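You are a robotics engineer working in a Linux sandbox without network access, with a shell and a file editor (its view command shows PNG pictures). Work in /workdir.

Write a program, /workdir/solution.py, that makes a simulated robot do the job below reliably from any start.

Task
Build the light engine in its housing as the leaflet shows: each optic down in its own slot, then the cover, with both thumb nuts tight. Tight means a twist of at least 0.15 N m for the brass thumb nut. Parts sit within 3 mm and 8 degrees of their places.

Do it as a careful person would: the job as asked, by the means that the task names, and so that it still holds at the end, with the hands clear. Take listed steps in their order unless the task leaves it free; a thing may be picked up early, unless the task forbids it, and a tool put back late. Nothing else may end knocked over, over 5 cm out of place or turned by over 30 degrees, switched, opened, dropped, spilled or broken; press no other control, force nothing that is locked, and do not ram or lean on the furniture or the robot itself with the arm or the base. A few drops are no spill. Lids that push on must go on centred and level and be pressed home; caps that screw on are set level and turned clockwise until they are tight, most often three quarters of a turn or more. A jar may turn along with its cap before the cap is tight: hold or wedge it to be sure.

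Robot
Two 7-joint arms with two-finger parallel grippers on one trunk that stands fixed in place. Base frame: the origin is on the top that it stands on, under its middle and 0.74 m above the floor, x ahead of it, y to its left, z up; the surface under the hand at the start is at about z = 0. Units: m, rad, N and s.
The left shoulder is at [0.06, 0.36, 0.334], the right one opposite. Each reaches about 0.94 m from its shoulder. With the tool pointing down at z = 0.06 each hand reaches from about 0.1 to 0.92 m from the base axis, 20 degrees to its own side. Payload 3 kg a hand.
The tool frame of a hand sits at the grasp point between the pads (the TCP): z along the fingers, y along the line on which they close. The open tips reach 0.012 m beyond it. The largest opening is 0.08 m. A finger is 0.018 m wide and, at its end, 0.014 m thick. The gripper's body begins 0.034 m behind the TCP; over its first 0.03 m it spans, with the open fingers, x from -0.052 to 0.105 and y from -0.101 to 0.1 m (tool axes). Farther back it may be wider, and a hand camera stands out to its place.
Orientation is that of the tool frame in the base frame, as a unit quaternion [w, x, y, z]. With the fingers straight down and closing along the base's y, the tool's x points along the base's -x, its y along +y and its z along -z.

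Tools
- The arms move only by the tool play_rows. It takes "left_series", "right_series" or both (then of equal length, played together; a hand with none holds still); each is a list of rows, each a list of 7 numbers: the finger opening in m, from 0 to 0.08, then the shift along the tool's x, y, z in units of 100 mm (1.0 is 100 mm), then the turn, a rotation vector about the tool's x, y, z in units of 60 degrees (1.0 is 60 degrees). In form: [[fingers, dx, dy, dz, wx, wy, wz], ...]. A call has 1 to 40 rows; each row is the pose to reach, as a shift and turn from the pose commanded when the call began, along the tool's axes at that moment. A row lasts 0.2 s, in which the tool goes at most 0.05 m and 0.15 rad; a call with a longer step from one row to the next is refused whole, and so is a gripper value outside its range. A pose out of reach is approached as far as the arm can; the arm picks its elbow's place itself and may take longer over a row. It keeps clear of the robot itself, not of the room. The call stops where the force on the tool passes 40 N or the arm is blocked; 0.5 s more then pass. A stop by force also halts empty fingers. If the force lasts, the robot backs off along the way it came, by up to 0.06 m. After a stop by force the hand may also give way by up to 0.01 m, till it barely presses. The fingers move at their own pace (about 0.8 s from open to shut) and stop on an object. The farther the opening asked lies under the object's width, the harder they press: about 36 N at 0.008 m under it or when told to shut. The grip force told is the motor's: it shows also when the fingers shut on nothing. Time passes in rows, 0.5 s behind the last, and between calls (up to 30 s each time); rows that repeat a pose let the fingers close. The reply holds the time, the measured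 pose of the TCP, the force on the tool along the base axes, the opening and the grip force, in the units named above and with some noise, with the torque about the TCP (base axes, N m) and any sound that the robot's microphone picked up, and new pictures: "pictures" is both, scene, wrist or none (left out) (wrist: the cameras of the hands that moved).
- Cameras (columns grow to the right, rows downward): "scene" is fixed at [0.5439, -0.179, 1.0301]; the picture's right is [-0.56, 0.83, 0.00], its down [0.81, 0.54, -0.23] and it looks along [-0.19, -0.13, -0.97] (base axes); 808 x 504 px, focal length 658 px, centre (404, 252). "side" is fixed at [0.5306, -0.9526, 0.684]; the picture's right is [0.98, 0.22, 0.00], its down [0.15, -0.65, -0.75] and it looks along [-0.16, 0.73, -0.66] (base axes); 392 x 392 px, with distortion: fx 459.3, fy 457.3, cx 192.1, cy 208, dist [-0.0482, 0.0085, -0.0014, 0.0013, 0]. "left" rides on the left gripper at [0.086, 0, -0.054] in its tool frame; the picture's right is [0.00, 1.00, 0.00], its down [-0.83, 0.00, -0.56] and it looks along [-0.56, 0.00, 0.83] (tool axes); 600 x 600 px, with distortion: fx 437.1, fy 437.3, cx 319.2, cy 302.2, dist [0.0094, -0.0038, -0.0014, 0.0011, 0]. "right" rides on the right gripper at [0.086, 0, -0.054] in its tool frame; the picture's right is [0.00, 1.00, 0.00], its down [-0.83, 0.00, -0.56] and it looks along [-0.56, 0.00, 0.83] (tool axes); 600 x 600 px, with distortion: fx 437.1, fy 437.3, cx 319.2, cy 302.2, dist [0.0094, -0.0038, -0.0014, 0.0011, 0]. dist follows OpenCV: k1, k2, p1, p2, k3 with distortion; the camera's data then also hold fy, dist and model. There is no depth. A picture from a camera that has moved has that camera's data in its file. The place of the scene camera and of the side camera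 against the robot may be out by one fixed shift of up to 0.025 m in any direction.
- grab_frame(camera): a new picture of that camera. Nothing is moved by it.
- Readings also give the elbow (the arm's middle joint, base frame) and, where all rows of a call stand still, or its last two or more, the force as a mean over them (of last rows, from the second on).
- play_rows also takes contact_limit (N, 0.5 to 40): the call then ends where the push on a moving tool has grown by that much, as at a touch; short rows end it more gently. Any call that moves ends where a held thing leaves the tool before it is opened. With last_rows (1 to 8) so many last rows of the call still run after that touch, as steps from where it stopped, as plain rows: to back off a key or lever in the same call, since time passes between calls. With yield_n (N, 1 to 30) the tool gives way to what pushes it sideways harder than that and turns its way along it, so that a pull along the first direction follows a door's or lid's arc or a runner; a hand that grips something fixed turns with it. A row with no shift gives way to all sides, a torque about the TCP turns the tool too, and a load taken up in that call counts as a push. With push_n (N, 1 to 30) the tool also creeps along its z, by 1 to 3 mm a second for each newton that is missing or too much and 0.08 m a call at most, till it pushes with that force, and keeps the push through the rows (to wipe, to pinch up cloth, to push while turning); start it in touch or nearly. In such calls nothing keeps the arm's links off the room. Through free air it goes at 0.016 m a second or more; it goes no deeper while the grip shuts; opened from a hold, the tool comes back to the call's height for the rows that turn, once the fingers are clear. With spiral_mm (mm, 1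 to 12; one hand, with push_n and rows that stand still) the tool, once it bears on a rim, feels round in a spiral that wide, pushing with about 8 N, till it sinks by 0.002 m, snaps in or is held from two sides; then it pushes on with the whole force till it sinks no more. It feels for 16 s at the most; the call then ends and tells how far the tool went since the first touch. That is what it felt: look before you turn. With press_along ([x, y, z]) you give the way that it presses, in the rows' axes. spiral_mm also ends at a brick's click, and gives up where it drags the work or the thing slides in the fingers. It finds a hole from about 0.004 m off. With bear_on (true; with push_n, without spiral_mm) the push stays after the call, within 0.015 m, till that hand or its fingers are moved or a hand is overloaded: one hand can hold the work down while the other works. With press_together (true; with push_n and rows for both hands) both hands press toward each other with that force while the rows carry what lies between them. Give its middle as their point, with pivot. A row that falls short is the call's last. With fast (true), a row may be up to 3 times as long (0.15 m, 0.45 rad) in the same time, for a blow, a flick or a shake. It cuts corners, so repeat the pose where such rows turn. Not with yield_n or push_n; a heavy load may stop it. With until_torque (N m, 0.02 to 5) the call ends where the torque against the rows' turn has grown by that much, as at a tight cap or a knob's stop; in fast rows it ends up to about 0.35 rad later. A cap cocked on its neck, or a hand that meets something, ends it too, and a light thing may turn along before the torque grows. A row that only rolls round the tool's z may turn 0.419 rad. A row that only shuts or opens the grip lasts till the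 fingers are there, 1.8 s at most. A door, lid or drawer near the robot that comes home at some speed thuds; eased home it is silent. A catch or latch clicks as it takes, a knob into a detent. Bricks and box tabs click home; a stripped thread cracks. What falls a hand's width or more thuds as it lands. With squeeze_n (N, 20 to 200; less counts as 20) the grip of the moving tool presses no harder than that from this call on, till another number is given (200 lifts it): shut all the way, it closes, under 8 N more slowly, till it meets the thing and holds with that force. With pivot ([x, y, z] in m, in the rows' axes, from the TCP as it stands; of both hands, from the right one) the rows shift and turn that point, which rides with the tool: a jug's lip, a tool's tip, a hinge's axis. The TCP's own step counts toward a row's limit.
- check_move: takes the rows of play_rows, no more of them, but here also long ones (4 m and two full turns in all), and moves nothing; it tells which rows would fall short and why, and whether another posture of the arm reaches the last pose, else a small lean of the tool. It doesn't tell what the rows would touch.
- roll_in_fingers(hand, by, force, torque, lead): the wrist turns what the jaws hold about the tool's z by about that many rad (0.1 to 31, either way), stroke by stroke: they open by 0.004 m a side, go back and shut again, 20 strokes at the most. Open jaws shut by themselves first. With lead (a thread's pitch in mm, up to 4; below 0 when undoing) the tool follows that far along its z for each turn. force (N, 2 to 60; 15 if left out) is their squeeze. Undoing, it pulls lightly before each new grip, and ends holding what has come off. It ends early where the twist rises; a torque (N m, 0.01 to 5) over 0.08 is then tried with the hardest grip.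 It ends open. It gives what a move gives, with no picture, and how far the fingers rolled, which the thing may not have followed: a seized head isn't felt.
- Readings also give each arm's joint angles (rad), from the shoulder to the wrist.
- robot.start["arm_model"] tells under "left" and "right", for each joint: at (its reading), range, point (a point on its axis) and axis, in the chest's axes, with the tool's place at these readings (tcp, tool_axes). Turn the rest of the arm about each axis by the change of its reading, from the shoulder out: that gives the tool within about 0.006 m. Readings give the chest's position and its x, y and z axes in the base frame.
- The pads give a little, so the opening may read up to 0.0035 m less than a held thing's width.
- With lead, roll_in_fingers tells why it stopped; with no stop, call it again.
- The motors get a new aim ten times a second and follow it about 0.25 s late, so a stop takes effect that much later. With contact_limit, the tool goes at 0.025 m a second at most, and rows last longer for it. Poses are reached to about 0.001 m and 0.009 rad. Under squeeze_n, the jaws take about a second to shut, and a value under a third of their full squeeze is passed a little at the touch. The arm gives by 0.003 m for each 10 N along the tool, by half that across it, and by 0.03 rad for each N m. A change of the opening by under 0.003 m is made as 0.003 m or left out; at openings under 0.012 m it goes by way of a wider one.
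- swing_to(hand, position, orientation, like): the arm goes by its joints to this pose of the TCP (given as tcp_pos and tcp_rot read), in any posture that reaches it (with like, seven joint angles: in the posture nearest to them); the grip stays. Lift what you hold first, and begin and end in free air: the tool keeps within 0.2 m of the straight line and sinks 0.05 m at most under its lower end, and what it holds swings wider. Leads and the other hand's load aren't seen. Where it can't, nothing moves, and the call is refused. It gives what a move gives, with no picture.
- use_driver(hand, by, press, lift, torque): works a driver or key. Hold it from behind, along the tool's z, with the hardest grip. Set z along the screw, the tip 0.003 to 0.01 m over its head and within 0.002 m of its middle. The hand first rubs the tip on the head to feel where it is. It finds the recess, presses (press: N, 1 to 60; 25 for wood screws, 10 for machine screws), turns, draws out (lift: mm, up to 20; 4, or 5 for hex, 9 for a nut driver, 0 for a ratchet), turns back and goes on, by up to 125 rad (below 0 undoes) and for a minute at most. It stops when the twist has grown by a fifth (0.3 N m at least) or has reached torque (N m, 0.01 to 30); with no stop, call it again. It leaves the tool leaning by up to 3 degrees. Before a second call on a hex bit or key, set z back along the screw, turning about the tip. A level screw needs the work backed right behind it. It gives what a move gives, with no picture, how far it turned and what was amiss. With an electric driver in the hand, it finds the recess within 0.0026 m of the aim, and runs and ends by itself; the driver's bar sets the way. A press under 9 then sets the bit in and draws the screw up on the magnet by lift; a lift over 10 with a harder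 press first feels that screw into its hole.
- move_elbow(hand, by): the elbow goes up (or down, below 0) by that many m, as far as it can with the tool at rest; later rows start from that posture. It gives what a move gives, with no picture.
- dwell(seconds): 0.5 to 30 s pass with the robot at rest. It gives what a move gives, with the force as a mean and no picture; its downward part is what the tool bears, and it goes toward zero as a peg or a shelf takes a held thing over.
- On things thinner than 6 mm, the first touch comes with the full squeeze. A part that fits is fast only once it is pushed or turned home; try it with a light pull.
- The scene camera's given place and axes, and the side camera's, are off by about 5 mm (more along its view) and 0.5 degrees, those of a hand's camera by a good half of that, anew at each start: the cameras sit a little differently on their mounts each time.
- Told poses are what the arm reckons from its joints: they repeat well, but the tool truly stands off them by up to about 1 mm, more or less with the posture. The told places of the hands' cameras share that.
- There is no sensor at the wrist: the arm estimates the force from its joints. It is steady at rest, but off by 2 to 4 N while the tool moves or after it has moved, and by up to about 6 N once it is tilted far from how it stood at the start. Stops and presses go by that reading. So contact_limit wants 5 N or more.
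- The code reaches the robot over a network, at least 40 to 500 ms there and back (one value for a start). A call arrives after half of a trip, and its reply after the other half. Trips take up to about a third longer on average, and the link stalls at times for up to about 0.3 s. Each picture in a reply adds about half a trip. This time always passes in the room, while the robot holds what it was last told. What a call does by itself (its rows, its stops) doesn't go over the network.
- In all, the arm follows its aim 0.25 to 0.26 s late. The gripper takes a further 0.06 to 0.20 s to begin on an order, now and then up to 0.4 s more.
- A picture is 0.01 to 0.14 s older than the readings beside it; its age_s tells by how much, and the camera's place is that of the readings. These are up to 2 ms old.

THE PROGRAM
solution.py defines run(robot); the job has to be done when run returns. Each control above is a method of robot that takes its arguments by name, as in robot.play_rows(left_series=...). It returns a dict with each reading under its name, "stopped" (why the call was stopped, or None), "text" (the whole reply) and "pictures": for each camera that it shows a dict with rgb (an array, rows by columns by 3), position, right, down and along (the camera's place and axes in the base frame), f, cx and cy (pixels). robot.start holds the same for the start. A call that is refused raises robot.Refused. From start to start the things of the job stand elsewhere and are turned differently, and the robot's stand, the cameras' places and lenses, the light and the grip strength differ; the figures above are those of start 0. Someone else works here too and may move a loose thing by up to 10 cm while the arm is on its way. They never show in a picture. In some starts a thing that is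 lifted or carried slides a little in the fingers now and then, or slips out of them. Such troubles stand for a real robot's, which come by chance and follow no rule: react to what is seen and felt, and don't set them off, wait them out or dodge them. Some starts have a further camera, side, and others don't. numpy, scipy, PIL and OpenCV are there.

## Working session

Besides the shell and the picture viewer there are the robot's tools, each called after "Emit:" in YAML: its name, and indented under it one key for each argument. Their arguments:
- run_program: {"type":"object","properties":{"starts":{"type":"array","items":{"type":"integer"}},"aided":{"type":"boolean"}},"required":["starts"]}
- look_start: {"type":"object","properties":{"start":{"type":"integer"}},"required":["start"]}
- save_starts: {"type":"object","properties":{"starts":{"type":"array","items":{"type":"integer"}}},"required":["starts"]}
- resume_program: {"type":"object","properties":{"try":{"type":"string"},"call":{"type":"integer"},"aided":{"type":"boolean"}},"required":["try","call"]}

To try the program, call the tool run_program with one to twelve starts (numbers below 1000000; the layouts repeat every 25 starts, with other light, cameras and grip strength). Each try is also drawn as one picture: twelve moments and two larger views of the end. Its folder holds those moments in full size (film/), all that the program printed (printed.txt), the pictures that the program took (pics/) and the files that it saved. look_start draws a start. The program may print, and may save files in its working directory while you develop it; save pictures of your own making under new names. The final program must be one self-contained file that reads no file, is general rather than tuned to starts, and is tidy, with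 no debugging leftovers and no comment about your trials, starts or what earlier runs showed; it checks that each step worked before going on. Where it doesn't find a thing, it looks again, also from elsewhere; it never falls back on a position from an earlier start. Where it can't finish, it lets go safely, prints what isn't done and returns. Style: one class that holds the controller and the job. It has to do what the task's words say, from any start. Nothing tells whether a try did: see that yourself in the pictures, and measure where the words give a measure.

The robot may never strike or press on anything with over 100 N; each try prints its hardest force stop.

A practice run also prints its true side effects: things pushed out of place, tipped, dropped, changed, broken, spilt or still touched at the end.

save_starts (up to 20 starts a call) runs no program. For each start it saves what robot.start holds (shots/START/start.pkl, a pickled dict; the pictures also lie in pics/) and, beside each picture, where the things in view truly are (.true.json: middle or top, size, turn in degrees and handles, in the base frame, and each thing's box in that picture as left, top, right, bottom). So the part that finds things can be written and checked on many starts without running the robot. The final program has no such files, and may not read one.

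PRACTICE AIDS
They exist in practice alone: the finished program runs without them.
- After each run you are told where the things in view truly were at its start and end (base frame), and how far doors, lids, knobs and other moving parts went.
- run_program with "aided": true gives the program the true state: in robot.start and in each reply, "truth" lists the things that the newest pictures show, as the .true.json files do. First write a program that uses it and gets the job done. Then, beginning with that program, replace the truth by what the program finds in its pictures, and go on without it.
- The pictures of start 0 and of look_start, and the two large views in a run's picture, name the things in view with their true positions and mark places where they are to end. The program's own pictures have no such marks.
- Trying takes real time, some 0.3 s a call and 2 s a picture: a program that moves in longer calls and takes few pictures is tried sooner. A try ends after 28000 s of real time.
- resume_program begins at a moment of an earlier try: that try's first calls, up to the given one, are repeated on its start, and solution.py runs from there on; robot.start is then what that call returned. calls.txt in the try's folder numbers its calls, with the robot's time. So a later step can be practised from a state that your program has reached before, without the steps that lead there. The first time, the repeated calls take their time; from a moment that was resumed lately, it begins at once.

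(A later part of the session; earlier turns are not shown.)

```bash
cd /workdir; cat src/f_job.py
```

```text
    # -------- finding what is lost

    @staticmethod
    def lose(part, *guesses):
        """Strikes a part off the map; the guesses are poses to try first, the likeliest in front."""
        part.guesses, part.pose, part.holder, part.place = list(guesses), None, None, None

    def look_round(self, target, range_, twists):
        """Takes up to three pictures of a point from different sides."""
        wishes = [(range_, 10, twist) for twist in twists]
        wishes += [(range_ + 60, CAMERA_TILT, 0), (range_ + 130, 10, -60), (range_ + 130, 10, 60)]
        arms, views = sorted(self.arms, key=lambda arm: arm is not self.active), []
        for arm, wish in product(arms, wishes):
            poses = [pose for pose in self.view_poses(arm, target, *wish)
                     if all(distance(pose @ HAND_CAMERA, view.frame) > 50 for view in views)]
            if poses and len(views) < 2:
                self.calibrate(arm)
            if arm.calibrated:
                views += filter(None, [self.look_from(arm, poses)])
            if len(views) == 3:
                break
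        return views

    def sight_rack(self, views):
        found = fit(views, self.form_of(self.rack), self.rack.pose, (2, 2, .5, 0, 0, 1),
                    self.clutter(self.rack, *self.riders(self.rack)))
        log("rack", found.support, found.count, found.pose)  #DEV
        if found.count > 150:
            self.put(self.rack, found.pose if found.support > .55 else None)

    def unexplained(self, views, form):
        """The views, for seeking a shape, without what the map accounts for."""
        hollow = [self.housing, self.rack, *(part for part in self.parts if part.name == "cover")]
        unlike = [part for part in self.parts if not same_hue(part.form.tint, form.tint)]
        boxes = self.clutter(), self.clutter(*hollow), self.clutter(*hollow, *unlike)
        return [masked(view, form, *boxes) for view in views]

    def examine(self, part, centre):
        """Seeks a part, lying any way, round a spot; a find has to hold in three more pictures."""
        form, range_ = part.form, 200 + .6 * np.ptp(part.form.points)
        views = self.look_round(centre, range_, (-100, 0, 100))
        if views and self.rack.pose is not None:
            self.sight_rack(views)
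        views, covered = self.unexplained(views, form), joined([self.clutter(), self.body(*self.arms)])
        guesses = [pose for pose in part.guesses if norm((pose[:3, 3] - centre)[:2]) < 200]
        found = settle(views, form, guesses, covered)
        if views and (self.failures or found.share < .75):
            found = settle(views, form, guesses + any_poses(views, form, centre, covered), covered)
            log("candidate", part.name, len(views), found.share, found.proof, found.pose)  #DEV
            if found.share > .45:
                closer = self.look_round(carry(found.pose, form.middle), range_ - 40, (130, 40, -50))
                views += self.unexplained(closer, form)
                found = settle(views, form, [found.pose], covered)
        log("examined", part.name, len(views), found.share, found.proof, found.pose)  #DEV
        if convincing(form, found) and found.proof > 15:
            level_barrel = part.name == "objective" and abs(found.pose[2, 2]) > .9
            self.put_found(part, right_way_up(views, form, found.pose) if level_barrel else found.pose)

    def put_found(self, part, pose):
        """Enters a part into the map: in its holder or a slot if it sits there, else as it lies."""
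        if part.name in PLATES and "panel" not in part.name and part.guesses:
            pose = top_foremost(part.form, pose, part.guesses[0])
        if not part.form.period:
            pose = pose @ turn("z", np.degrees(np.arctan2(-pose[2, 0], pose[2, 1])))
        flat = flat_poses(part.form, pose, self.clutter(part))
        part.pose = next((rest for rest in flat if sits_at(part, pose, rest, 1.7)), pose)
        has_holder = part.home is not None and self.rack.pose is not None
        if has_holder and sits_at(part, pose, self.rack.pose @ part.home):
            part.pose, part.holder = self.rack.pose @ part.home, part.home
        for name, place in self.undone():
            if name == part.name != "nut" and sits_at(part, pose, self.housing.pose @ place):
                part.pose, part.place = self.housing.pose @ place, place
        part.exact = True

    def find(self, thing):
        """Seeks a thing where it was last, then from high up, then spot by spot from close by."""
        last = thing.guesses[0] if thing.guesses else self.housing.pose
        x, y, _ = carry(inv(self.housing.pose) @ last, thing.form.middle)
        steps = sorted(product(range(-1000, 1001, 200), repeat=2), key=norm)
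        spots = [carry(self.housing.pose, (x + dx, y + dy, 15)) for dx, dy in steps
                 if thing is not self.rack and (dx == dy == 0 or -680 < x + dx < 520 and -260 < y + dy < 340)]
        if spots and thing.guesses:
            self.examine(thing, spots[0])
        sighted = None
        if thing.pose is None:
            self.search(last[:3, 3])
            if thing.pose is not None and thing.guesses:
                sighted = thing.pose
                spots.insert(0, carry(sighted, thing.form.middle))
                self.lose(thing, *thing.guesses, sighted)
        for spot in spots:
            if thing.pose is None:
                self.examine(thing, spot)
        if thing.pose is None:
            if sighted is None:
                raise LookupError(f"the {thing.name} is not to be found")
            self.put(thing, sighted)

    # -------- planning

    def takes(self, part, pose, grips, leeway=0.0, ignored=()):
        """Those grips with which an arm can get at a part in a pose; leeway cuts the margins."""
        for arm in self.arms:
            gap_at, twist = self.room(arm, part, *self.arms, *ignored), polar(arm, arm.pose)[3]
            bother = 10 * (arm is not self.active) + 30 * (not arm.calibrated)
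            for grip in grips:
                tool = pose @ grip.pose
                cost = bother + grip.cost + effort(arm, tool, grip.width, gap_at, leeway)
                if cost < np.inf:
                    cost += sum(4 + 10 * (angle(tool, failed.tool) < 10)
                                for failed in self.failures if failed.arm is arm)
                    yield Record(cost=cost + .01 * abs(polar(arm, tool)[3] - twist), arm=arm, part=part,
                                 grip=grip, tool=tool, gap_at=gap_at, margin=1.2 if leeway else 6)

    def within(self, take):
        """Tells whether a take differs from all those that proved to be beyond reach."""
        return all(angle(other.tool, take.tool) + distance(other.tool, take.tool) >= 1.6 * take.margin
                   for other in self.beyond if other.arm is take.arm and other.margin == take.margin)

    def options(self, takes, goals):
        """The takes, each with the two goals at which it can leave the part most easily."""
        fitting = (take for take in filter(self.within, takes)
                   if goals and above_table(goals[0] @ take.grip.pose, take.grip.width + 6))
        for take in islice(fitting, 150):
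            arm, grip = take.arm, take.grip
            # A nut is best set on with the wrist in the middle of its range, ready to roll.
            wrist, weight = (0, .1) if take.part.name == "nut" else (polar(arm, take.tool)[3:], .03)
            costs = [take.cost + effort(arm, goal @ grip.pose, grip.width, take.gap_at)
                     + weight * norm(polar(arm, goal @ grip.pose)[3:] - wrist) for goal in goals]
            for index in np.argsort(costs)[:2]:
                if costs[index] < np.inf:
                    yield Record(**{**vars(take), "cost": costs[index], "goal": goals[index]})

    def plan(self, takes, goals):
        """The easiest option that has free ways to the part and on to its goal, with reach to spare."""
        tried = []
        for plan in filter(self.within, sorted(self.options(takes, goals), key=lambda option: option.cost)):
            arm, part, grip, take, put = plan.arm, plan.part, plan.grip, plan.tool, plan.goal @ plan.grip.pose
            if len(tried) == 20 or any(angle(other.tool, take) + angle(other.goal, plan.goal) < 10
                                       for other in tried if other.arm is arm):
                continue
            self.take_over(arm)
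            gap_at = self.room(arm, part)
            ready, clear = take @ shift(z=-STAND_OFF), put @ shift(z=-STAND_OFF)
            lifted, hover = shift(z=LIFT) @ take, shift(z=LIFT) @ put
            legs = [self.way_to(arm, ready), between(ready, take), *around(take, plan.margin),
                    between(take, lifted)]
            if not self.in_reach(arm, *legs):
                self.beyond.append(plan)
                continue
            tried.append(plan)
            legs += [route(arm, lifted, hover, lambda pose: gap_at(pose, grip.width, part, inv(grip.pose))),
                     between(hover, put), *around(put, 6), between(put, clear)]
            if self.in_reach(arm, *legs):
                log("option", arm.side, part.name, plan.cost, ps(grip.pose), grip.width, polar(arm, take).round().astype(int).tolist(), polar(arm, put).round().astype(int).tolist())  #DEV
                plan.spare = 24 if min(gap_at(take, grip.width + wider) for wider in (6, 24)) > 6 else 6
                plan.spare = plan.spare if above_table(take, grip.width + plan.spare) else 6
                return plan
        return None

    def free_spots(self, part, rest):
        """Places on the bench, handy for an arm, each with the part's poses that fit there."""
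        others = joined([self.clutter(part), self.body(*self.arms), self.bounds()])
        spots = carry(self.housing.pose, list(product(range(-420, 301, 30), range(-180, 241, 30), [0])))
        ranked = []
        for x, y, _ in spots:
            awkward = abs(norm((x, y) - self.main.shoulder[:2]) - 470) + 2 * max(280 - norm((x, y)), 0)
            free = clearance((shift(x, y, 110)[None], np.array([[5, 5, 110]])), others, 70)
            ranked.append((.1 * norm((x, y) - self.housing.pose[:2, 3]) + .2 * awkward - free, x, y))
        chosen = [part.pose[:2, 3]]
        for _, *spot in sorted(ranked):
            if all(norm(np.subtract(spot, other)) > 70 for other in chosen) and len(chosen) < 10:
                poses = [level(*spot, 0, yaw) @ rest for yaw in range(0, 360, 30)]
                poses = [pose for pose in poses if clearance(boxes_of(part.form, pose), others) > 15]
                if poses:
                    chosen.append(spot)
                    yield poses

    def shifts(self, part, grips, aims, leeway=0.0):
        """Plans that move a part to a free spot; each aim is a way to lie and a test for the pose."""
        takes = sorted(self.takes(part, part.pose, grips, leeway), key=lambda take: take.cost)
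        log("takes", part.name, leeway, len(takes))  #DEV
        for rest, serves in aims if takes else ():
            for end in tipped(part.form, rest):
                if any(above_table(end @ take.grip.pose, take.grip.width + 6) for take in takes):
                    for poses in self.free_spots(part, rest):
                        yield self.plan(takes, [pose @ inv(rest) @ end for pose in poses if serves(pose)])

    def aims(self, part, goals):
        """How to leave a part on the bench: fit to be built in, fit to be stood up, or just in the open."""
        upright, *lying = rests_of(part.form)
        yield upright, lambda pose: any(self.options(self.takes(part, pose, firm_grips(part.name)), goals))
        if slant(part.pose) > 30:
            ends = tipped(part.form, upright)
            for rest in lying:
                grips = [grip for grip in loose_grips(part.form, rest)
                         if any(above_table(end @ grip.pose, grip.width + 6) for end in ends)]
                yield rest, lambda pose: any(self.takes(part, pose, grips))
            yield from ((rest, np.any) for rest in lying)

    def clearing(self, part, pose, grips):
        """Plans that take away what keeps the hands from a part in a pose, the easiest remedy first."""
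        fixed = [other for other in self.parts if other.place is not None and other.name in ("cover", "nut")]
        others = [other for other in without(self.parts, [part, *fixed]) if other.pose is not None]
        boxes = [boxes_of(other.form, other.pose) for other in others]
        bother = np.array([30 if other.place is None else 60 for other in others])
        costs = np.full(len(others), np.inf)
        for take in filter(self.within, self.takes(part, pose, grips, ignored=others)):
            hands = (boxes_of(hand_shape(take.grip.width + wider), take.tool @ shift(z=-back))
                     for wider, back in ((0, 0), (6, 0), (6, 20)))
            swept = joined([*hands, boxes_of(part.form, shift(z=8) @ pose)])
            hinders = np.array([clearance(swept, box, 2) < 1 for box in boxes])
            costs[hinders] = np.minimum(costs[hinders], take.cost + bother @ hinders)
        for index in np.argsort(costs)[:np.sum(costs < np.inf)]:
            other = others[index]
            log("clearing", other.name, costs[index])  #DEV
            yield from self.shifts(other, loose_grips(other.form, other.pose),
                                   [(rest, np.any) for rest in rests_of(other.form)])

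    def detours(self, part, goals):
        """Plans that bring a part nearer to being built in, the most direct and gentle ones first."""
        if not any(self.takes(part, goals[0], firm_grips(part.name))):
            yield from self.clearing(part, goals[0], firm_grips(part.name))
        grips, as_it_lies = loose_grips(part.form, part.pose), [(grounded(part.form, part.pose), np.any)]
        yield from self.shifts(part, grips, self.aims(part, goals))
        yield from self.shifts(part, grips, as_it_lies, .5)
        yield from self.clearing(part, part.pose, grips)
        grips += rough_grips(part.form, part.pose) if part.form.period or slant(part.pose) > 30 else []
        yield from self.shifts(part, grips, as_it_lies)
        yield from self.clearing(part, part.pose, grips)
        yield from self.shifts(part, grips, as_it_lies, 2.5)

    def plan_step(self, part, place):
        """Plans to build a part in, or else a move on the bench that leads up to that."""
        goals, self.beyond = likes_of(part, self.housing.pose @ place), []
        plan = slant(part.pose) < 2 and self.plan(self.takes(part, part.pose, firm_grips(part.name)), goals)
        if plan:
            return plan, True
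        for plan in filter(None, self.detours(part, goals)):
            return plan, False
        self.lose(part, part.pose)
        raise RuntimeError(f"no hand can get at the {part.name}")

    # -------- handling

    def gauge(self, arm, part):
        """Measures the cover from close above its holes, as they show too aslant from over its handle."""
< truncated lines 248-265 >
...s not None:
            aside, about = (.4, .7) if part.exact else (3, 3)
            slack = (aside, aside, 0, 0, 0, about if part.form.period else 0)
            found = fit([view], part.form, part.pose, slack, self.clutter(part))
            log("locate", part.name, found.support, found.count, found.pose, inv(part.pose) @ found.pose)  #DEV
            if found.support > (.35 if part.exact else .5):
                part.pose = found.pose
            elif found.count > 25 or not part.exact:
                self.lose(part, expected)
        if part.pose is None or distance(part.pose, expected) > 6:
            raise RuntimeError(f"the {part.name} is not where it was")
        if gauged: log("gauged", gauged.support, gauged.count, len(gauged.matches), inv(part.pose) @ gauged.pose)  #DEV
        if gauged and gauged.support > .5 and distance(gauged.pose, part.pose) < 5:
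            part.pose = gauged.pose

    def take(self, plan):
        arm, part, grip = plan.arm, plan.part, plan.grip
        tool = part.pose @ grip.pose
        self.set_gap(arm, grip.width + plan.spare)
        self.glide(arm, tool @ shift(z=-26))
        leeway = 8 if self.glide(arm, tool, 3, contact_limit=TOUCH) else 2.5
        shut = distance(arm.pose, tool) < leeway and self.close_gently(arm, grip.width)
        log("gripped", arm.opening, arm.force, inv(tool) @ arm.pose)  #DEV
        if not (shut and grip.least - 3 < arm.opening < grip.width + 1.5):
            self.let_go(arm, grip.width + plan.spare)
            self.lose(part, part.pose)
            raise RuntimeError(f"the fingers did not close on the {part.name}")
        off = step_of(inv(arm.pose) @ tool) * (1, 0, 1, 0, 1, 0)
        arm.load, arm.held, arm.width = part, nudge(off) @ inv(grip.pose), min(arm.opening, grip.least)
        part.holder, part.exact = None, False

    def bring(self, plan):
        """Lifts the part that has been taken and carries it over its goal."""
        arm, name = plan.arm, plan.part.name
        if not self.glide(arm, shift(z=LIFT) @ arm.pose, 5, contact_limit=2 * TOUCH) and arm.touched:
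            raise RuntimeError(f"the {name} does not come free")
        if not any(self.travel(arm, shift(z=LIFT) @ plan.goal @ plan.grip.pose) for _ in range(2)):
            raise RuntimeError(f"the arm was stopped while it carried the {name}")

    def let_go(self, arm, gap):
        arm.load = arm.held = None
        self.set_gap(arm, gap)
        self.glide(arm, arm.pose @ shift(z=-STAND_OFF), 12)

    def lower(self, arm, goal, rim):
        """Lets the load down on its goal until it touches; gives the height that is left."""
        tool = goal @ inv(arm.held)
        for _ in range(3):
            poses = between(arm.pose, shift(z=arm.pose[2, 3] - tool[2, 3]) @ tool, 2)
            for height, pace in ((rim + 2, 2.5), (rim - 3, 1.2), (3, 2.5), (-1, .9)):
                if -1 <= height < poses[-1][2, 3] - tool[2, 3]:
                    poses += between(poses[-1], shift(z=height) @ tool, pace)
            self.play(arm, poses, contact_limit=TOUCH)
            *aside, height = (arm.pose - tool)[:3, 3]
            log("lowered", height, inv(tool) @ arm.pose, arm.force, arm.joints[:4])  #DEV
            if norm(aside) < 2.5 and (arm.touched or height < 5):
                return height
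            self.glide(arm, shift(z=5) @ arm.pose, 6)
        raise RuntimeError(f"the arm does not get the {arm.load.name} to its place")

    def wiggle(self, arm, radius):
        """Presses the load down lightly while moving it in small circles."""
        rock = radius * 21 / max(21, arm.load.form.points[:, 0].max())
        centre = shift(*arm.pose[:3, 3])
        rows = np.arange(12)
        ring = zip(radius * np.cos(1.05 * rows), radius * np.sin(1.05 * rows), rock * np.sin(.6 * rows))
        poses = [centre @ level(x, y, 0, yaw) @ inv(centre) @ arm.pose for x, y, yaw in ring]
        self.play(arm, poses + [arm.pose], push_n=6, press_along=(-arm.pose[2, :3]).tolist())

    def feel_rim(self, arm, goal, depth):
        """Sets the load on the rim beside its place; that tells how far it has slid in the fingers."""
        self.glide(arm, shift(z=LIFT) @ goal @ inv(arm.held), 6)
        height = self.lower(arm, goal @ shift(y=3.2), depth)
        self.glide(arm, shift(z=5) @ arm.pose, 6)
        return height

    def sight_place(self, arm, goal):
        """Corrects a goal in the housing by how the housing shows from just above it."""
        covered = joined([self.clutter(self.housing), boxes_of(arm.load.form, arm.pose @ arm.held)])
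        found = fit([self.look(arm)], HOUSING, arm.housing, (.8, .8, .5, 0, 0, .15), covered)
        log("housing", found.support, found.count, inv(goal) @ found.pose @ inv(self.housing.pose) @ goal)  #DEV
        return (found.pose if found.support > .6 else arm.housing) @ inv(self.housing.pose) @ goal

    def insert(self, arm, goal):
        """Lowers the load into its place, feeling round where it meets the rim."""
        name, depth = arm.load.name, KINDS[arm.load.name].depth
        rim = height = self.lower(arm, goal, depth)
        for radius in (1, 1.2, 0, 1, 1.7, 2.4, None):
            if height < min(2.5, depth / 2) or rim - height > max(depth - 4.5, depth / 2):
                return
            if radius is None:
                raise RuntimeError(f"the {name} does not go into its place")
            if radius:
                self.wiggle(arm, radius)
            else:
                rim = self.feel_rim(arm, goal, depth)
            height = self.lower(arm, goal, depth)

    def rewind(self, arm, nut_pose):
        """Centres the open fingers on a nut and turns them back to where a stroke begins."""
        centred = level(*carry(nut_pose, (0, 0, NUT_PINCH)), yaw_of(arm.pose @ DOWN)) @ DOWN
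        spin = wrist_turn(arm, arm.wrist_middle) - np.degrees(STROKE / 2)
        back = [centred @ turn("z", share * spin) for share in np.linspace(0, 1, int(abs(spin) / 8) + 2)]
        self.play(arm, between(arm.pose, centred, 3) + back, contact_limit=2 * TOUCH)
        self.raise_elbow(arm)

    def roll(self, arm, seat, height, strokes):
        """Turns a nut clockwise; gives how far it should have sunk, and whether it withstood the torque."""
        due = 0
        for stroke in strokes:
            reply = self.note(self.robot.roll_in_fingers(
                hand=arm.side, by=stroke, lead=THREAD_PITCH, force=20, torque=TORQUE))
            arm.gap, due = arm.opening, due + THREAD_PITCH * reply["fingers rolled"] / (2 * np.pi)
            self.rewind(arm, seat @ shift(z=max(height - due, 0)))
            log("stroke", reply[f"{arm.side}_joint angles"], arm.joints)  #DEV
            if reply["stopped"]:
                return due, "rose to the torque" in reply["stopped"]
        return due, False

    def tighten(self, arm, seat):
        """Runs a nut down its stud until, on the cover, it has twice withstood the fingers.

        Either the twist rises to the torque, or the firm fingers roll on and the nut sinks no more.
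        The strokes are short, since a wrist near the end of its range makes the elbow swing.
        """
        nut, height, stands = arm.load, THREAD_HEIGHT, 0
        nut.pose, arm.load, arm.held = seat, None, None
        for strokes in ([1.0], *[[STROKE] * 7] * 7):
            due, withstood = self.roll(arm, seat, height, strokes)
            found = fit([self.look(arm)], nut.form, seat @ shift(z=height), (1, 1, 2, 0, 0, 0), joined([]))
            before, height = height, found.pose[2, 3] - seat[2, 3]
            log("nut", found.support, found.count, inv(seat) @ found.pose, inv(seat) @ arm.pose, arm.joints)  #DEV
            if found.support < .5:
                raise RuntimeError("the nut is not on its stud")
            stands += height < 3 and (withstood or due > 1 and before - height < due / 3)
            if stands == 2:
                return
        raise RuntimeError("the nut does not get tight")

    def set_down(self, arm, goal):
        """Lets the load down on the bench; a touch that comes early has to come again."""
        if self.lower(arm, goal, 0) > 2:
            self.lower(arm, goal, 0)

    def set_aside(self, plan):
        """Gets rid of a load gently: on a free spot of the bench, or else right where it is."""
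        arm, part = plan.arm, plan.part
        self.glide(arm, shift(z=LIFT) @ arm.pose, 5, contact_limit=2 * TOUCH)
        rest = max(rests_of(part.form), key=lambda pose: pose[2, :3] @ (arm.pose @ arm.held)[2, :3])
        for poses in () if arm.touched else self.free_spots(part, rest):
            for option in self.options([plan], poses):
                if self.travel(arm, shift(z=LIFT) @ option.goal @ plan.grip.pose):
                    self.set_down(arm, option.goal)
                    return
        self.glide(arm, shift(z=-arm.pose[2, 3]) @ arm.pose, 2.5, contact_limit=TOUCH)

    def check_seat(self, views, part):
        """Looks whether a part sits in its place; if that is in doubt, it counts as lost."""
        sway = min(3, 200 / np.ptp(part.form.points))
        found = fit(views, part.form, part.pose, (1.5, 1.5, 3, sway, sway, sway), self.clutter(part))
        log("seat", part.name, len(views), found.support, found.share, found.count, inv(part.pose) @ found.pose)  #DEV
        if not (convincing(part.form, found) and sits_at(part, found.pose, part.pose)):
            self.lose(part, part.pose)

    def build_in(self, arm, goal):
        seat = self.sight_place(arm, goal)
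        if arm.load.name == "nut":
            self.insert(arm, seat @ shift(z=THREAD_HEIGHT))
            self.tighten(arm, seat)
        else:
            self.insert(arm, seat)

    def move(self, plan, leave):
        """Takes a part, carries it to the plan's goal and leaves it there; the hand ends empty."""
        arm, part = plan.arm, plan.part
        self.approach(plan)
        origin = part.pose
        try:
            self.take(plan)
            if part.name != "nut" or distance(origin, plan.goal) > THREAD_HEIGHT + 1:
                self.bring(plan)
            leave(arm, plan.goal)
        except (RuntimeError, self.robot.Refused):
            if part.pose is not None:
                with suppress(RuntimeError, self.robot.Refused):
                    if arm.load:
                        self.set_aside(plan)
                below = sunk(part.form, arm.pose @ inv(plan.grip.pose), self.clutter(part))
                self.lose(part, below, origin, plan.goal)
                self.let_go(arm, max(arm.gap, plan.grip.width + 6))
            raise
        part.pose = plan.goal
        self.let_go(arm, max(arm.gap, plan.grip.width + 6))

    # -------- the job

    def advance(self, part, place):
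        """Builds a part in, or brings it a step nearer to that; gives the part that was moved."""
        self.unwind(self.active)
        plan, final = self.plan_step(part, place)
        arm = plan.arm
        if not arm.calibrated:
            self.calibrate(arm)
            return None
        self.failures.append(plan)
        self.move(plan, self.build_in if final else self.set_down)
        self.failures.pop()
        if not final:
            self.lose(plan.part, laid(plan.part.form, plan.goal))
            return plan.part
        part.place = place
        if part.name != "nut":
            twist, views = polar(arm, arm.pose)[3], [self.look(arm)]
            middle, range_ = carry(part.pose, part.form.middle), 140 + .7 * np.ptp(part.form.points)
            views += filter(None, [self.look_at(arm, middle, range_, 10, twist - np.copysign(70, twist))])
            self.check_seat(views, part)
        return part

    def undone(self, count=len(STEPS)):
        """Those of the first steps whose places are empty."""
        return [step for step in STEPS[:count] if all(part.place is not step[1] for part in self.parts)]

    def do_step(self, index):
        """Works at a step till it is done, or till an earlier one that gave way to it can be made good."""
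        name, place = STEPS[index]
        log("STEP", name)  #DEV
        self.failures, troubles = [], [f"the {name} was moved too often"]
        for _ in range(ATTEMPTS):
            try:
                snap(self)  #DEV
                spare = [part for part in self.parts if part.name == name and part.place is None]
                spare.sort(key=lambda part: (part.holder is not None, part.pose is None))
                for thing in self.missing():
                    wanted = thing.guesses or thing is self.rack or spare and thing is spare[0]
                    if wanted and thing.pose is None:
                        self.find(thing)
                if any(part.place is place for part in self.parts):
                    return
                if spare[0].pose is not None and spare[0].place is None:
                    if self.advance(spare[0], place) is spare[0] and self.undone(index):
                        return
            except (RuntimeError, self.robot.Refused) as setback:
                log("SETBACK", setback)  #DEV
                troubles.append(str(setback))
                if troubles.count(troubles[-1]) > ATTEMPTS / 3:
                    break
        raise RuntimeError(troubles[-1])

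    def work_through(self, count):
        """Does the first steps in their order, again where a part had to be taken out."""
        for _ in range(2 * count):
            if not self.undone(count):
                return
            self.do_step(min(index for index in range(count) if self.undone(index + 1)))
        raise RuntimeError("the parts keep getting in each other's way")

    def inspect(self):
        """Looks over all the optics once more."""
        views = self.look_round(carry(self.housing.pose, (-60, 30, 30)), 330, (-100, 0, 100))
        for part in self.parts:
            if views and part.place is not None:
                self.check_seat(views, part)

    def survey(self):
        self.find_housing()
        views = self.find_leaflet()
        self.calibrate(self.main)
        self.housing.pose = self.main.housing
        self.fit_leaflet(views)
        self.search(carry(self.housing.pose, (-60, 190, 0)))
        for t in self.things:  #DEV
            if t.holder is None: log("MAP", t.name, t.pose)  #DEV

    def build(self):
        try:
            self.survey()
            self.work_through(OPTICS)
            self.inspect()
            self.work_through(len(STEPS))
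        except (RuntimeError, LookupError, self.robot.Refused) as trouble:
            log("GAVEUP", _tb.format_exc())  #DEV
            print(f"Stopped: {trouble}. Not done: {', '.join(name for name, _ in self.undone())}.")
        else:
            print("All optics sit in their slots, the cover is on and both thumb nuts are tight.")
        with suppress(self.robot.Refused):
            if self.active:
                self.park(self.active)


def run(robot):
    LightEngineBuilder(robot).build()
```

View /workdir/view/m1.png

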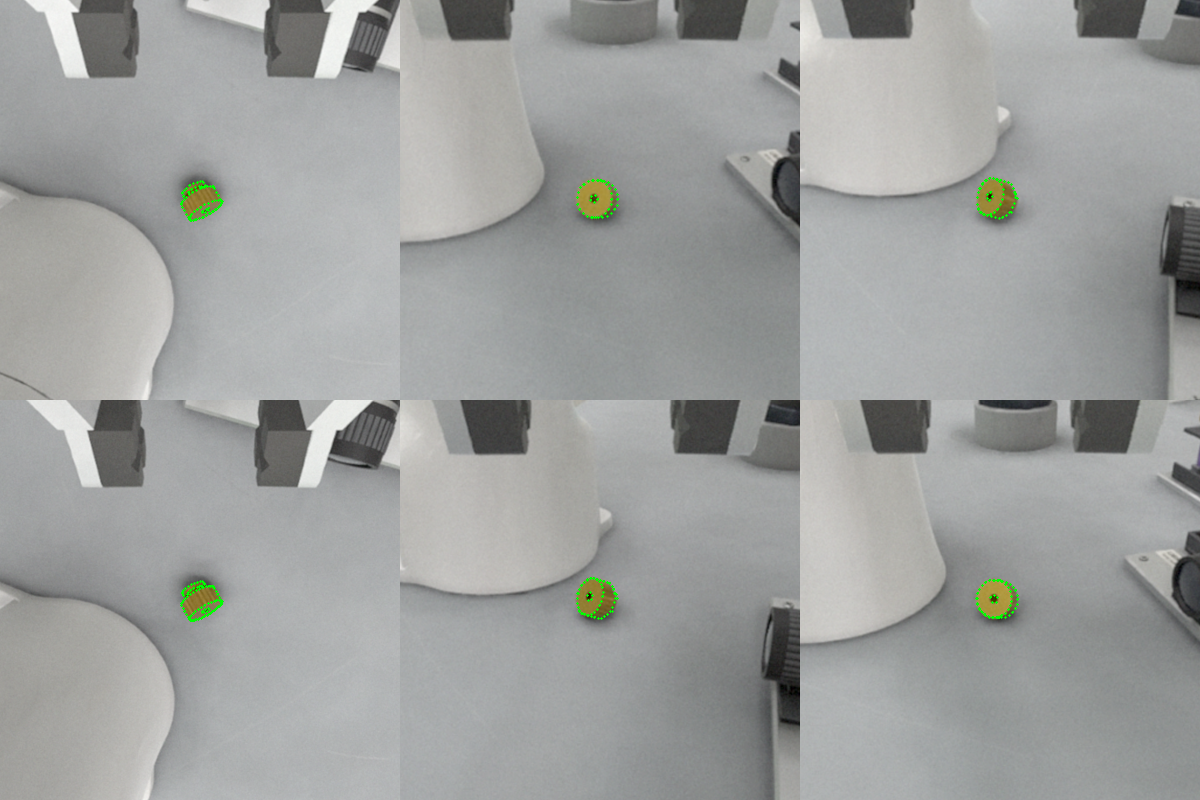

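```bash
cd /workdir; cat src/d_arm.py
```

```text
# ---------------------------------------------------------------- arms

STAND_OFF, LIFT, SLIDE, PAD = 45.0, 34.0, 14.0, 9.0


def polar(arm, pose):
    """A tool pose as bearing and radius from the shoulder, height, wrist twist and lean."""
    x, y = pose[:2, 3] - arm.shoulder[:2]
    bearing = np.degrees(np.arctan2(y, x))
    local = turn("z", -bearing) @ pose @ DOWN
    lean = unit(np.array([-local[1, 2], local[0, 2], 0])) * slant(local)
    twist = (yaw_of(nudge([0, 0, 0, *-lean]) @ local) - arm.twist + 180) % 360 - 180
    return np.array([bearing, np.hypot(x, y), pose[2, 3], twist, *lean[:2]])


def from_polar(arm, place):
    bearing, radius, height, twist, *lean = place
    return (level(*arm.shoulder[:2], 0, bearing) @ nudge([radius, 0, height, *lean, 0])
            @ turn("z", twist + arm.twist) @ DOWN)


def arc(arm, start, goal):
    """Poses between two polar places, two for each row of a move."""
    change = goal - start
    length = norm([np.radians(change[0]) * max(start[1], goal[1]), *change[1:3]])
    leaning = np.radians(norm(start[4:]) + norm(goal[4:]))
    spin = abs(change[0] + change[3]) + norm(change[4:]) + abs(change[0]) * leaning
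    count = 2 * int(np.ceil(max(length / 44, spin / 8)))
    return [from_polar(arm, start + change * (index + 1) / count) for index in range(count)]


def posture(arm, pose):
    """Where wrist and elbow are for a tool pose, with the elbow up.

    The strain is 0 for a pose in easy reach and rises to 1 where a joint is at its end. For an
    arm by the wall it also rises where the elbow would swing out: folded up, or with the wrist
    about to flip.
    """
    axis = pose[:3, 2]
    top = pose[:3, 3] - 207 * axis
    ahead = forearm = unit((top - arm.shoulder) * (1, 1, 0))
    for _ in range(3):
        heading = forearm + .7 * ahead
        offset = unit(heading - (heading @ axis) * axis)
        wrist = top - 88 * offset
        stretch, along = norm(wrist - arm.shoulder), unit(wrist - arm.shoulder)
        up = unit((0, 0, 1) - along[2] * along)
        run = min((327 ** 2 - 393 ** 2 + stretch ** 2) / (2 * stretch), 327)
        rise = np.sqrt(max(327 ** 2 - run ** 2, 0))
        dip = np.arctan2(rise, stretch - run) + np.radians(12)
        forearm = np.cos(dip) * along - np.sin(dip) * up
    bend = np.degrees(np.arctan2(forearm @ offset, forearm @ axis))
    across = unit(forearm - (forearm @ axis) * axis) if arm.by_wall else offset
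    twist = np.degrees(np.arctan2(-across @ pose[:3, 1], -across @ pose[:3, 0]))
    flipped = np.cross(axis, offset) @ np.cross((0, 0, 1), ahead)
    folded = 236 + 550 * max(0, .63 + axis[2])
    strain = max(0, (folded - stretch) / 18, (stretch - 660) / 45, (-15 - bend) / 15, 2 * flipped,
                 (abs((twist - arm.twist + 180) % 360 - 180) - 125) / 30, 3 * (.8 - across @ offset),
                 arm.by_wall * (290 - min(stretch, norm(pose[:2, 3] - arm.shoulder[:2]))) / 18)
    return Record(wrist=wrist, elbow=arm.shoulder + run * along + rise * up, strain=strain)


def unrolled(joints):
    """Joint angles for much the same posture without a roll of the upper arm."""
    first, second, roll, *others = joints
    return [first + roll, float(second * np.cos(roll)), 0.0, *others]


def wrist_turn(arm, joint):
    """The turn about the tool's z that brings an arm's last joint to an angle."""
    return np.degrees(arm.joints[6] - joint) * arm.wrist_sense


def strain(arm, *poses):
    return max(posture(arm, pose).strain for pose in poses)


def limb(start, end, radius):
    along = unit(end - start)
    across = unit(np.cross(along, (.01, .02, 1)))
    frame = shift(*(start + end) / 2)
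    frame[:3, :3] = np.transpose([along, across, np.cross(along, across)])
    return frame[None], np.array([[norm(end - start) / 2 + .7 * radius, radius, radius]])


def link_boxes(arm, pose, elbow=None):
    """The links of an arm; unless it is given, the elbow is taken to be up."""
    joints = posture(arm, pose)
    elbow = joints.elbow if elbow is None else elbow
    return joined([limb(*carry(pose, [(0, 0, -165), (0, 0, -250)]), 65),
                   limb(joints.wrist, elbow, 75), limb(elbow, arm.shoulder, 75)])


def arm_boxes(arm, pose, gap, elbow):
    return joined([boxes_of(hand_shape(gap), pose), link_boxes(arm, pose, elbow)])


def effort(arm, tool, width, gap_at, leeway=0.0):
    """How awkward it is for an arm to take or leave something of a width at a pose."""
    worst = strain(arm, tool, tool @ shift(z=-STAND_OFF), shift(z=LIFT) @ tool)
    if worst >= 1:
        return np.inf
    free = leeway + min(gap_at(tool @ shift(z=-back), width + 6) for back in (0, 20))
    return 20 * worst + 25 / free if free > .9 and leeway + gap_at(tool, width) > .4 else np.inf


def route(arm, start, goal, gap_at):
    """A free way that rises, swings round the shoulder and sinks to the goal.

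    Low ways that rise and sink straight are tried first, then ever wider detours.
    """
    limits = [(end, gap_at(end) - 1) for end in (start, goal)]
    strained = max(1, strain(arm, start) + .2)

    def free(pose, margin):
        needed = min(gap + .2 * norm((pose - end)[:2, 3]) + .1 * angle(pose, end) for end, gap in limits)
        return strain(arm, pose) < strained and gap_at(pose) >= min(needed, margin)

    def passable(here, there, margin):
        poses = arc(arm, here, there)[::-1]
        return all(free(pose, margin) for first in (0, 2, 1, 3) for pose in poses[first::4])

    ends = np.array([polar(arm, start), polar(arm, goal)])
    dice, reached = np.random.default_rng(0), ([], [])
    for scatter, height in product(np.arange(0, 1.2, .1) ** .5, (0, 100, 125, 160, 220, 320, 440)):
        margin = 10 - 5 * scatter
        tops = ends + scatter * (dice.standard_normal((2, 6)) * (9, 70, 0, 0, 0, 0)
                                 + dice.uniform(0, .5, (2, 6)) * (ends[::-1] - ends))
        tops[:, 2] = np.maximum(ends[:, 2], height)
        for side, top in enumerate(tops):
            if not passable(ends[side], top, margin):
                continue
            reached[side].append(top)
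            for other in sorted(reached[1 - side][::-1], key=lambda place: abs(place[2] - top[2]))[:3]:
                if passable(top, other, margin):
                    stops = [ends[0], *((other, top) if side else (top, other)), ends[1]]
                    legs = [arc(arm, *pair) for pair in zip(stops, stops[1:])]
                    return [pose for leg in legs for pose in leg[1::2] + leg[-1:]] or [goal]
    return None


def around(pose, margin):
    """One-pose legs a little to each side of a pose."""
    return [[shift(*margin * np.array([x, y, -.5])) @ pose] for x, y in ((1, 0), (0, 1), (-1, 0), (0, -1))]


def camera_pose(target, heading, tilt, range_):
    """The tool pose that puts the target in the middle of the hand's picture."""
    return level(*target, heading) @ DOWN @ turn("y", tilt) @ inv(
        shift(*carry(HAND_CAMERA, (0, 0, range_))))


def above_table(tool, gap):
    return slant(tool @ DOWN) < 66 and lowest(*boxes_of(hand_shape(gap), tool)) > .9


def clear_of(form, pose, tool, gap):
    """Tells whether the fingers can close on a shape without their tips dragging over it."""
    return clearance(boxes_of(hand_shape(gap + 2), tool @ shift(z=1.1)), boxes_of(form, pose)) > .85


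@lru_cache(maxsize=None)
def firm_grips(name):
    """The tool poses, in an upright part's frame, that hold it well enough to build it in."""
    kind, grips = KINDS[name], []
    for hold, sign, tilt in product(kind.pinches, (1, -1), (0,) if name == "nut" else range(-30, 31, 15)):
        yaw = np.degrees(np.arctan2(-sign * hold.axis[0], sign * hold.axis[1]))
        for rise in range(5):
            tool = level(*hold.point, yaw) @ shift(z=rise) @ DOWN @ turn("y", tilt)
            if name == "nut" or clear_of(kind.shape, np.eye(4), tool, hold.width):
                cost = hold.cost + abs(tilt) / 2
                grips.append(Record(pose=tool, width=hold.width, least=hold.width, cost=cost))
                break
    return grips


def face_pairs(form, pose):
    """Opposite faces of a shape's solids that the pads can meet, squarely or held level."""
    yaws = range(0, 1 if form.period else 90, 15)
    for yaw, (piece, core), axis in product(yaws, zip(form.solids, form.cores), range(3)):
        like = pose @ turn("z", yaw)
        frame, half = like @ piece.frame, core.copy()
        if axis < 2 and core[0] < piece.half[0]:
            half[axis], half[1 - axis] = piece.half[axis], .01
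        normal = frame[:3, axis]
        if piece.outline == "plain" and piece.half.min() > 1.5 and half[axis] < 36 and abs(normal[2]) < .7:
            aslant = half[axis] > 8 and .06 < abs(normal[2]) < .42
            for closing in (normal, unit(normal * (1, 1, 0))) if aslant else (normal,):
                yield Record(pose=like, middle=frame[:3, 3], spans=(frame[:3, :3] * half).T,
                             axis=axis, closing=closing)


def bites(faces, tool, shifts):
    """For each shift of a tool pose, how far the lesser of the pads reaches onto its face."""
    pad, edges = tool[:3, [0, 2]].T * PAD, np.delete(faces.spans, faces.axis, axis=0)
    sides = np.vstack([pad, edges])
    ways = unit(np.cross(sides, faces.closing)).T
    reach = np.abs(sides @ ways).sum(axis=0) - np.abs(faces.spans[faces.axis] @ ways)
    return np.min(reach - np.abs((carry(tool, (0, 0, 12 - PAD)) + shifts - faces.middle) @ ways), axis=-1)


def loose_grips(form, pose):
    """The tool poses, in a shape's frame, that catch enough of it as it lies to shift it."""
    grips, heights = [], np.arange(45, -10, -.25)
    for faces, tilt in product(face_pairs(form, pose), (0, 15, -15, 28, -28, 43, -43, 50, -50, 60, -60)):
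        up = unit((0, 0, 1) - faces.closing * faces.closing[2])
        side, tool = np.cross(up, faces.closing), shift(*faces.middle)
        tool[:3, :3] = np.transpose([side, faces.closing, -up])
        tool = tool @ turn("y", tilt)
        least = 2 * norm(faces.spans[faces.axis])
        width = np.ceil(2 * np.abs(faces.spans @ faces.closing).sum() - .1)
        unease = slant(tool @ DOWN) / 2 + abs(width - least) + 5 * (least < 9)
        for offset in np.arange(-7, 8) * (5 if form.period else 2.5):
            shifts = offset * side + heights[:, None] * up
            reached = bites(faces, tool, shifts)
            for bite in (3.7, 6, 11):
                moved = shift(*shifts[np.argmax(reached >= bite)]) @ tool
                if reached.max() >= bite and clear_of(form, faces.pose, moved, width):
                    lever = norm((carry(moved, (0, 0, PAD)) - carry(pose, form.middle))[:2])
                    cost = (60 + 2 * lever) / bite + unease
                    grips += [Record(pose=inv(pose) @ way, width=width, least=least, cost=cost)
                              for way in (moved, moved @ turn("z", 180)) if above_table(way, width + 6)]
    return sorted(grips, key=lambda grip: grip.cost)


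def rough_grips(form, pose):
    """The tool poses, in a shape's frame, that close round whatever sticks up; it may turn in them."""
    points = np.concatenate([carry(pose @ s.frame, (ROUND_LATTICE if s.round else LATTICE) * s.half)
                             for s in form.solids])
    offsets = np.arange(-2, 3) * (8 if form.period else 4)
    for yaw, tilt, offset in product(range(0, 360, 15), (0, 25, -25, 45, -45), offsets):
        tool = level(*carry(pose, form.middle), yaw) @ DOWN @ turn("y", tilt) @ shift(x=offset)
        slab = carry(inv(tool), points)
        slab = slab[np.abs(slab[:, 0]) < PAD + 1]
        for bite in (6, 10, 15) if len(slab) and np.ptp(slab[:, 0]) > PAD else ():
            caught = slab[slab[:, 2] < slab[:, 2].min() + bite + 1]
            low, high = caught[:, 1].min(), caught[:, 1].max()
            skew = caught[caught[:, 1] < low + 1].mean(axis=0) - caught[caught[:, 1] > high - 1].mean(axis=0)
            moved = tool @ shift(0, (low + high) / 2, slab[:, 2].min() + bite - 12)
            width = np.ceil(high - low + 2)
            if width < 72 and above_table(moved, width + 6) and clear_of(form, pose, moved, width):
                yield Record(pose=inv(pose) @ moved, width=width, least=4,
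                             cost=30 + 120 / bite + 2 * norm(skew[::2]) + abs(offset) + abs(tilt) / 2)


def likes_of(part, pose):
    """The poses in which a part looks the same as in the given one."""
    return [pose @ turn("z", yaw) for yaw in range(0, 360, part.form.period or 30)]


def sits_at(part, pose, place, leeway=0.0):
    """Tells whether a part in a pose is as good as at a place."""
    near = norm(carry(pose, part.form.middle) - carry(place, part.form.middle)) < part.form.doubt + leeway
    if not part.form.period:
        return near and slant(inv(place) @ pose) < 6
    return near and min(angle(pose, like) for like in likes_of(part, place)) < 6
```

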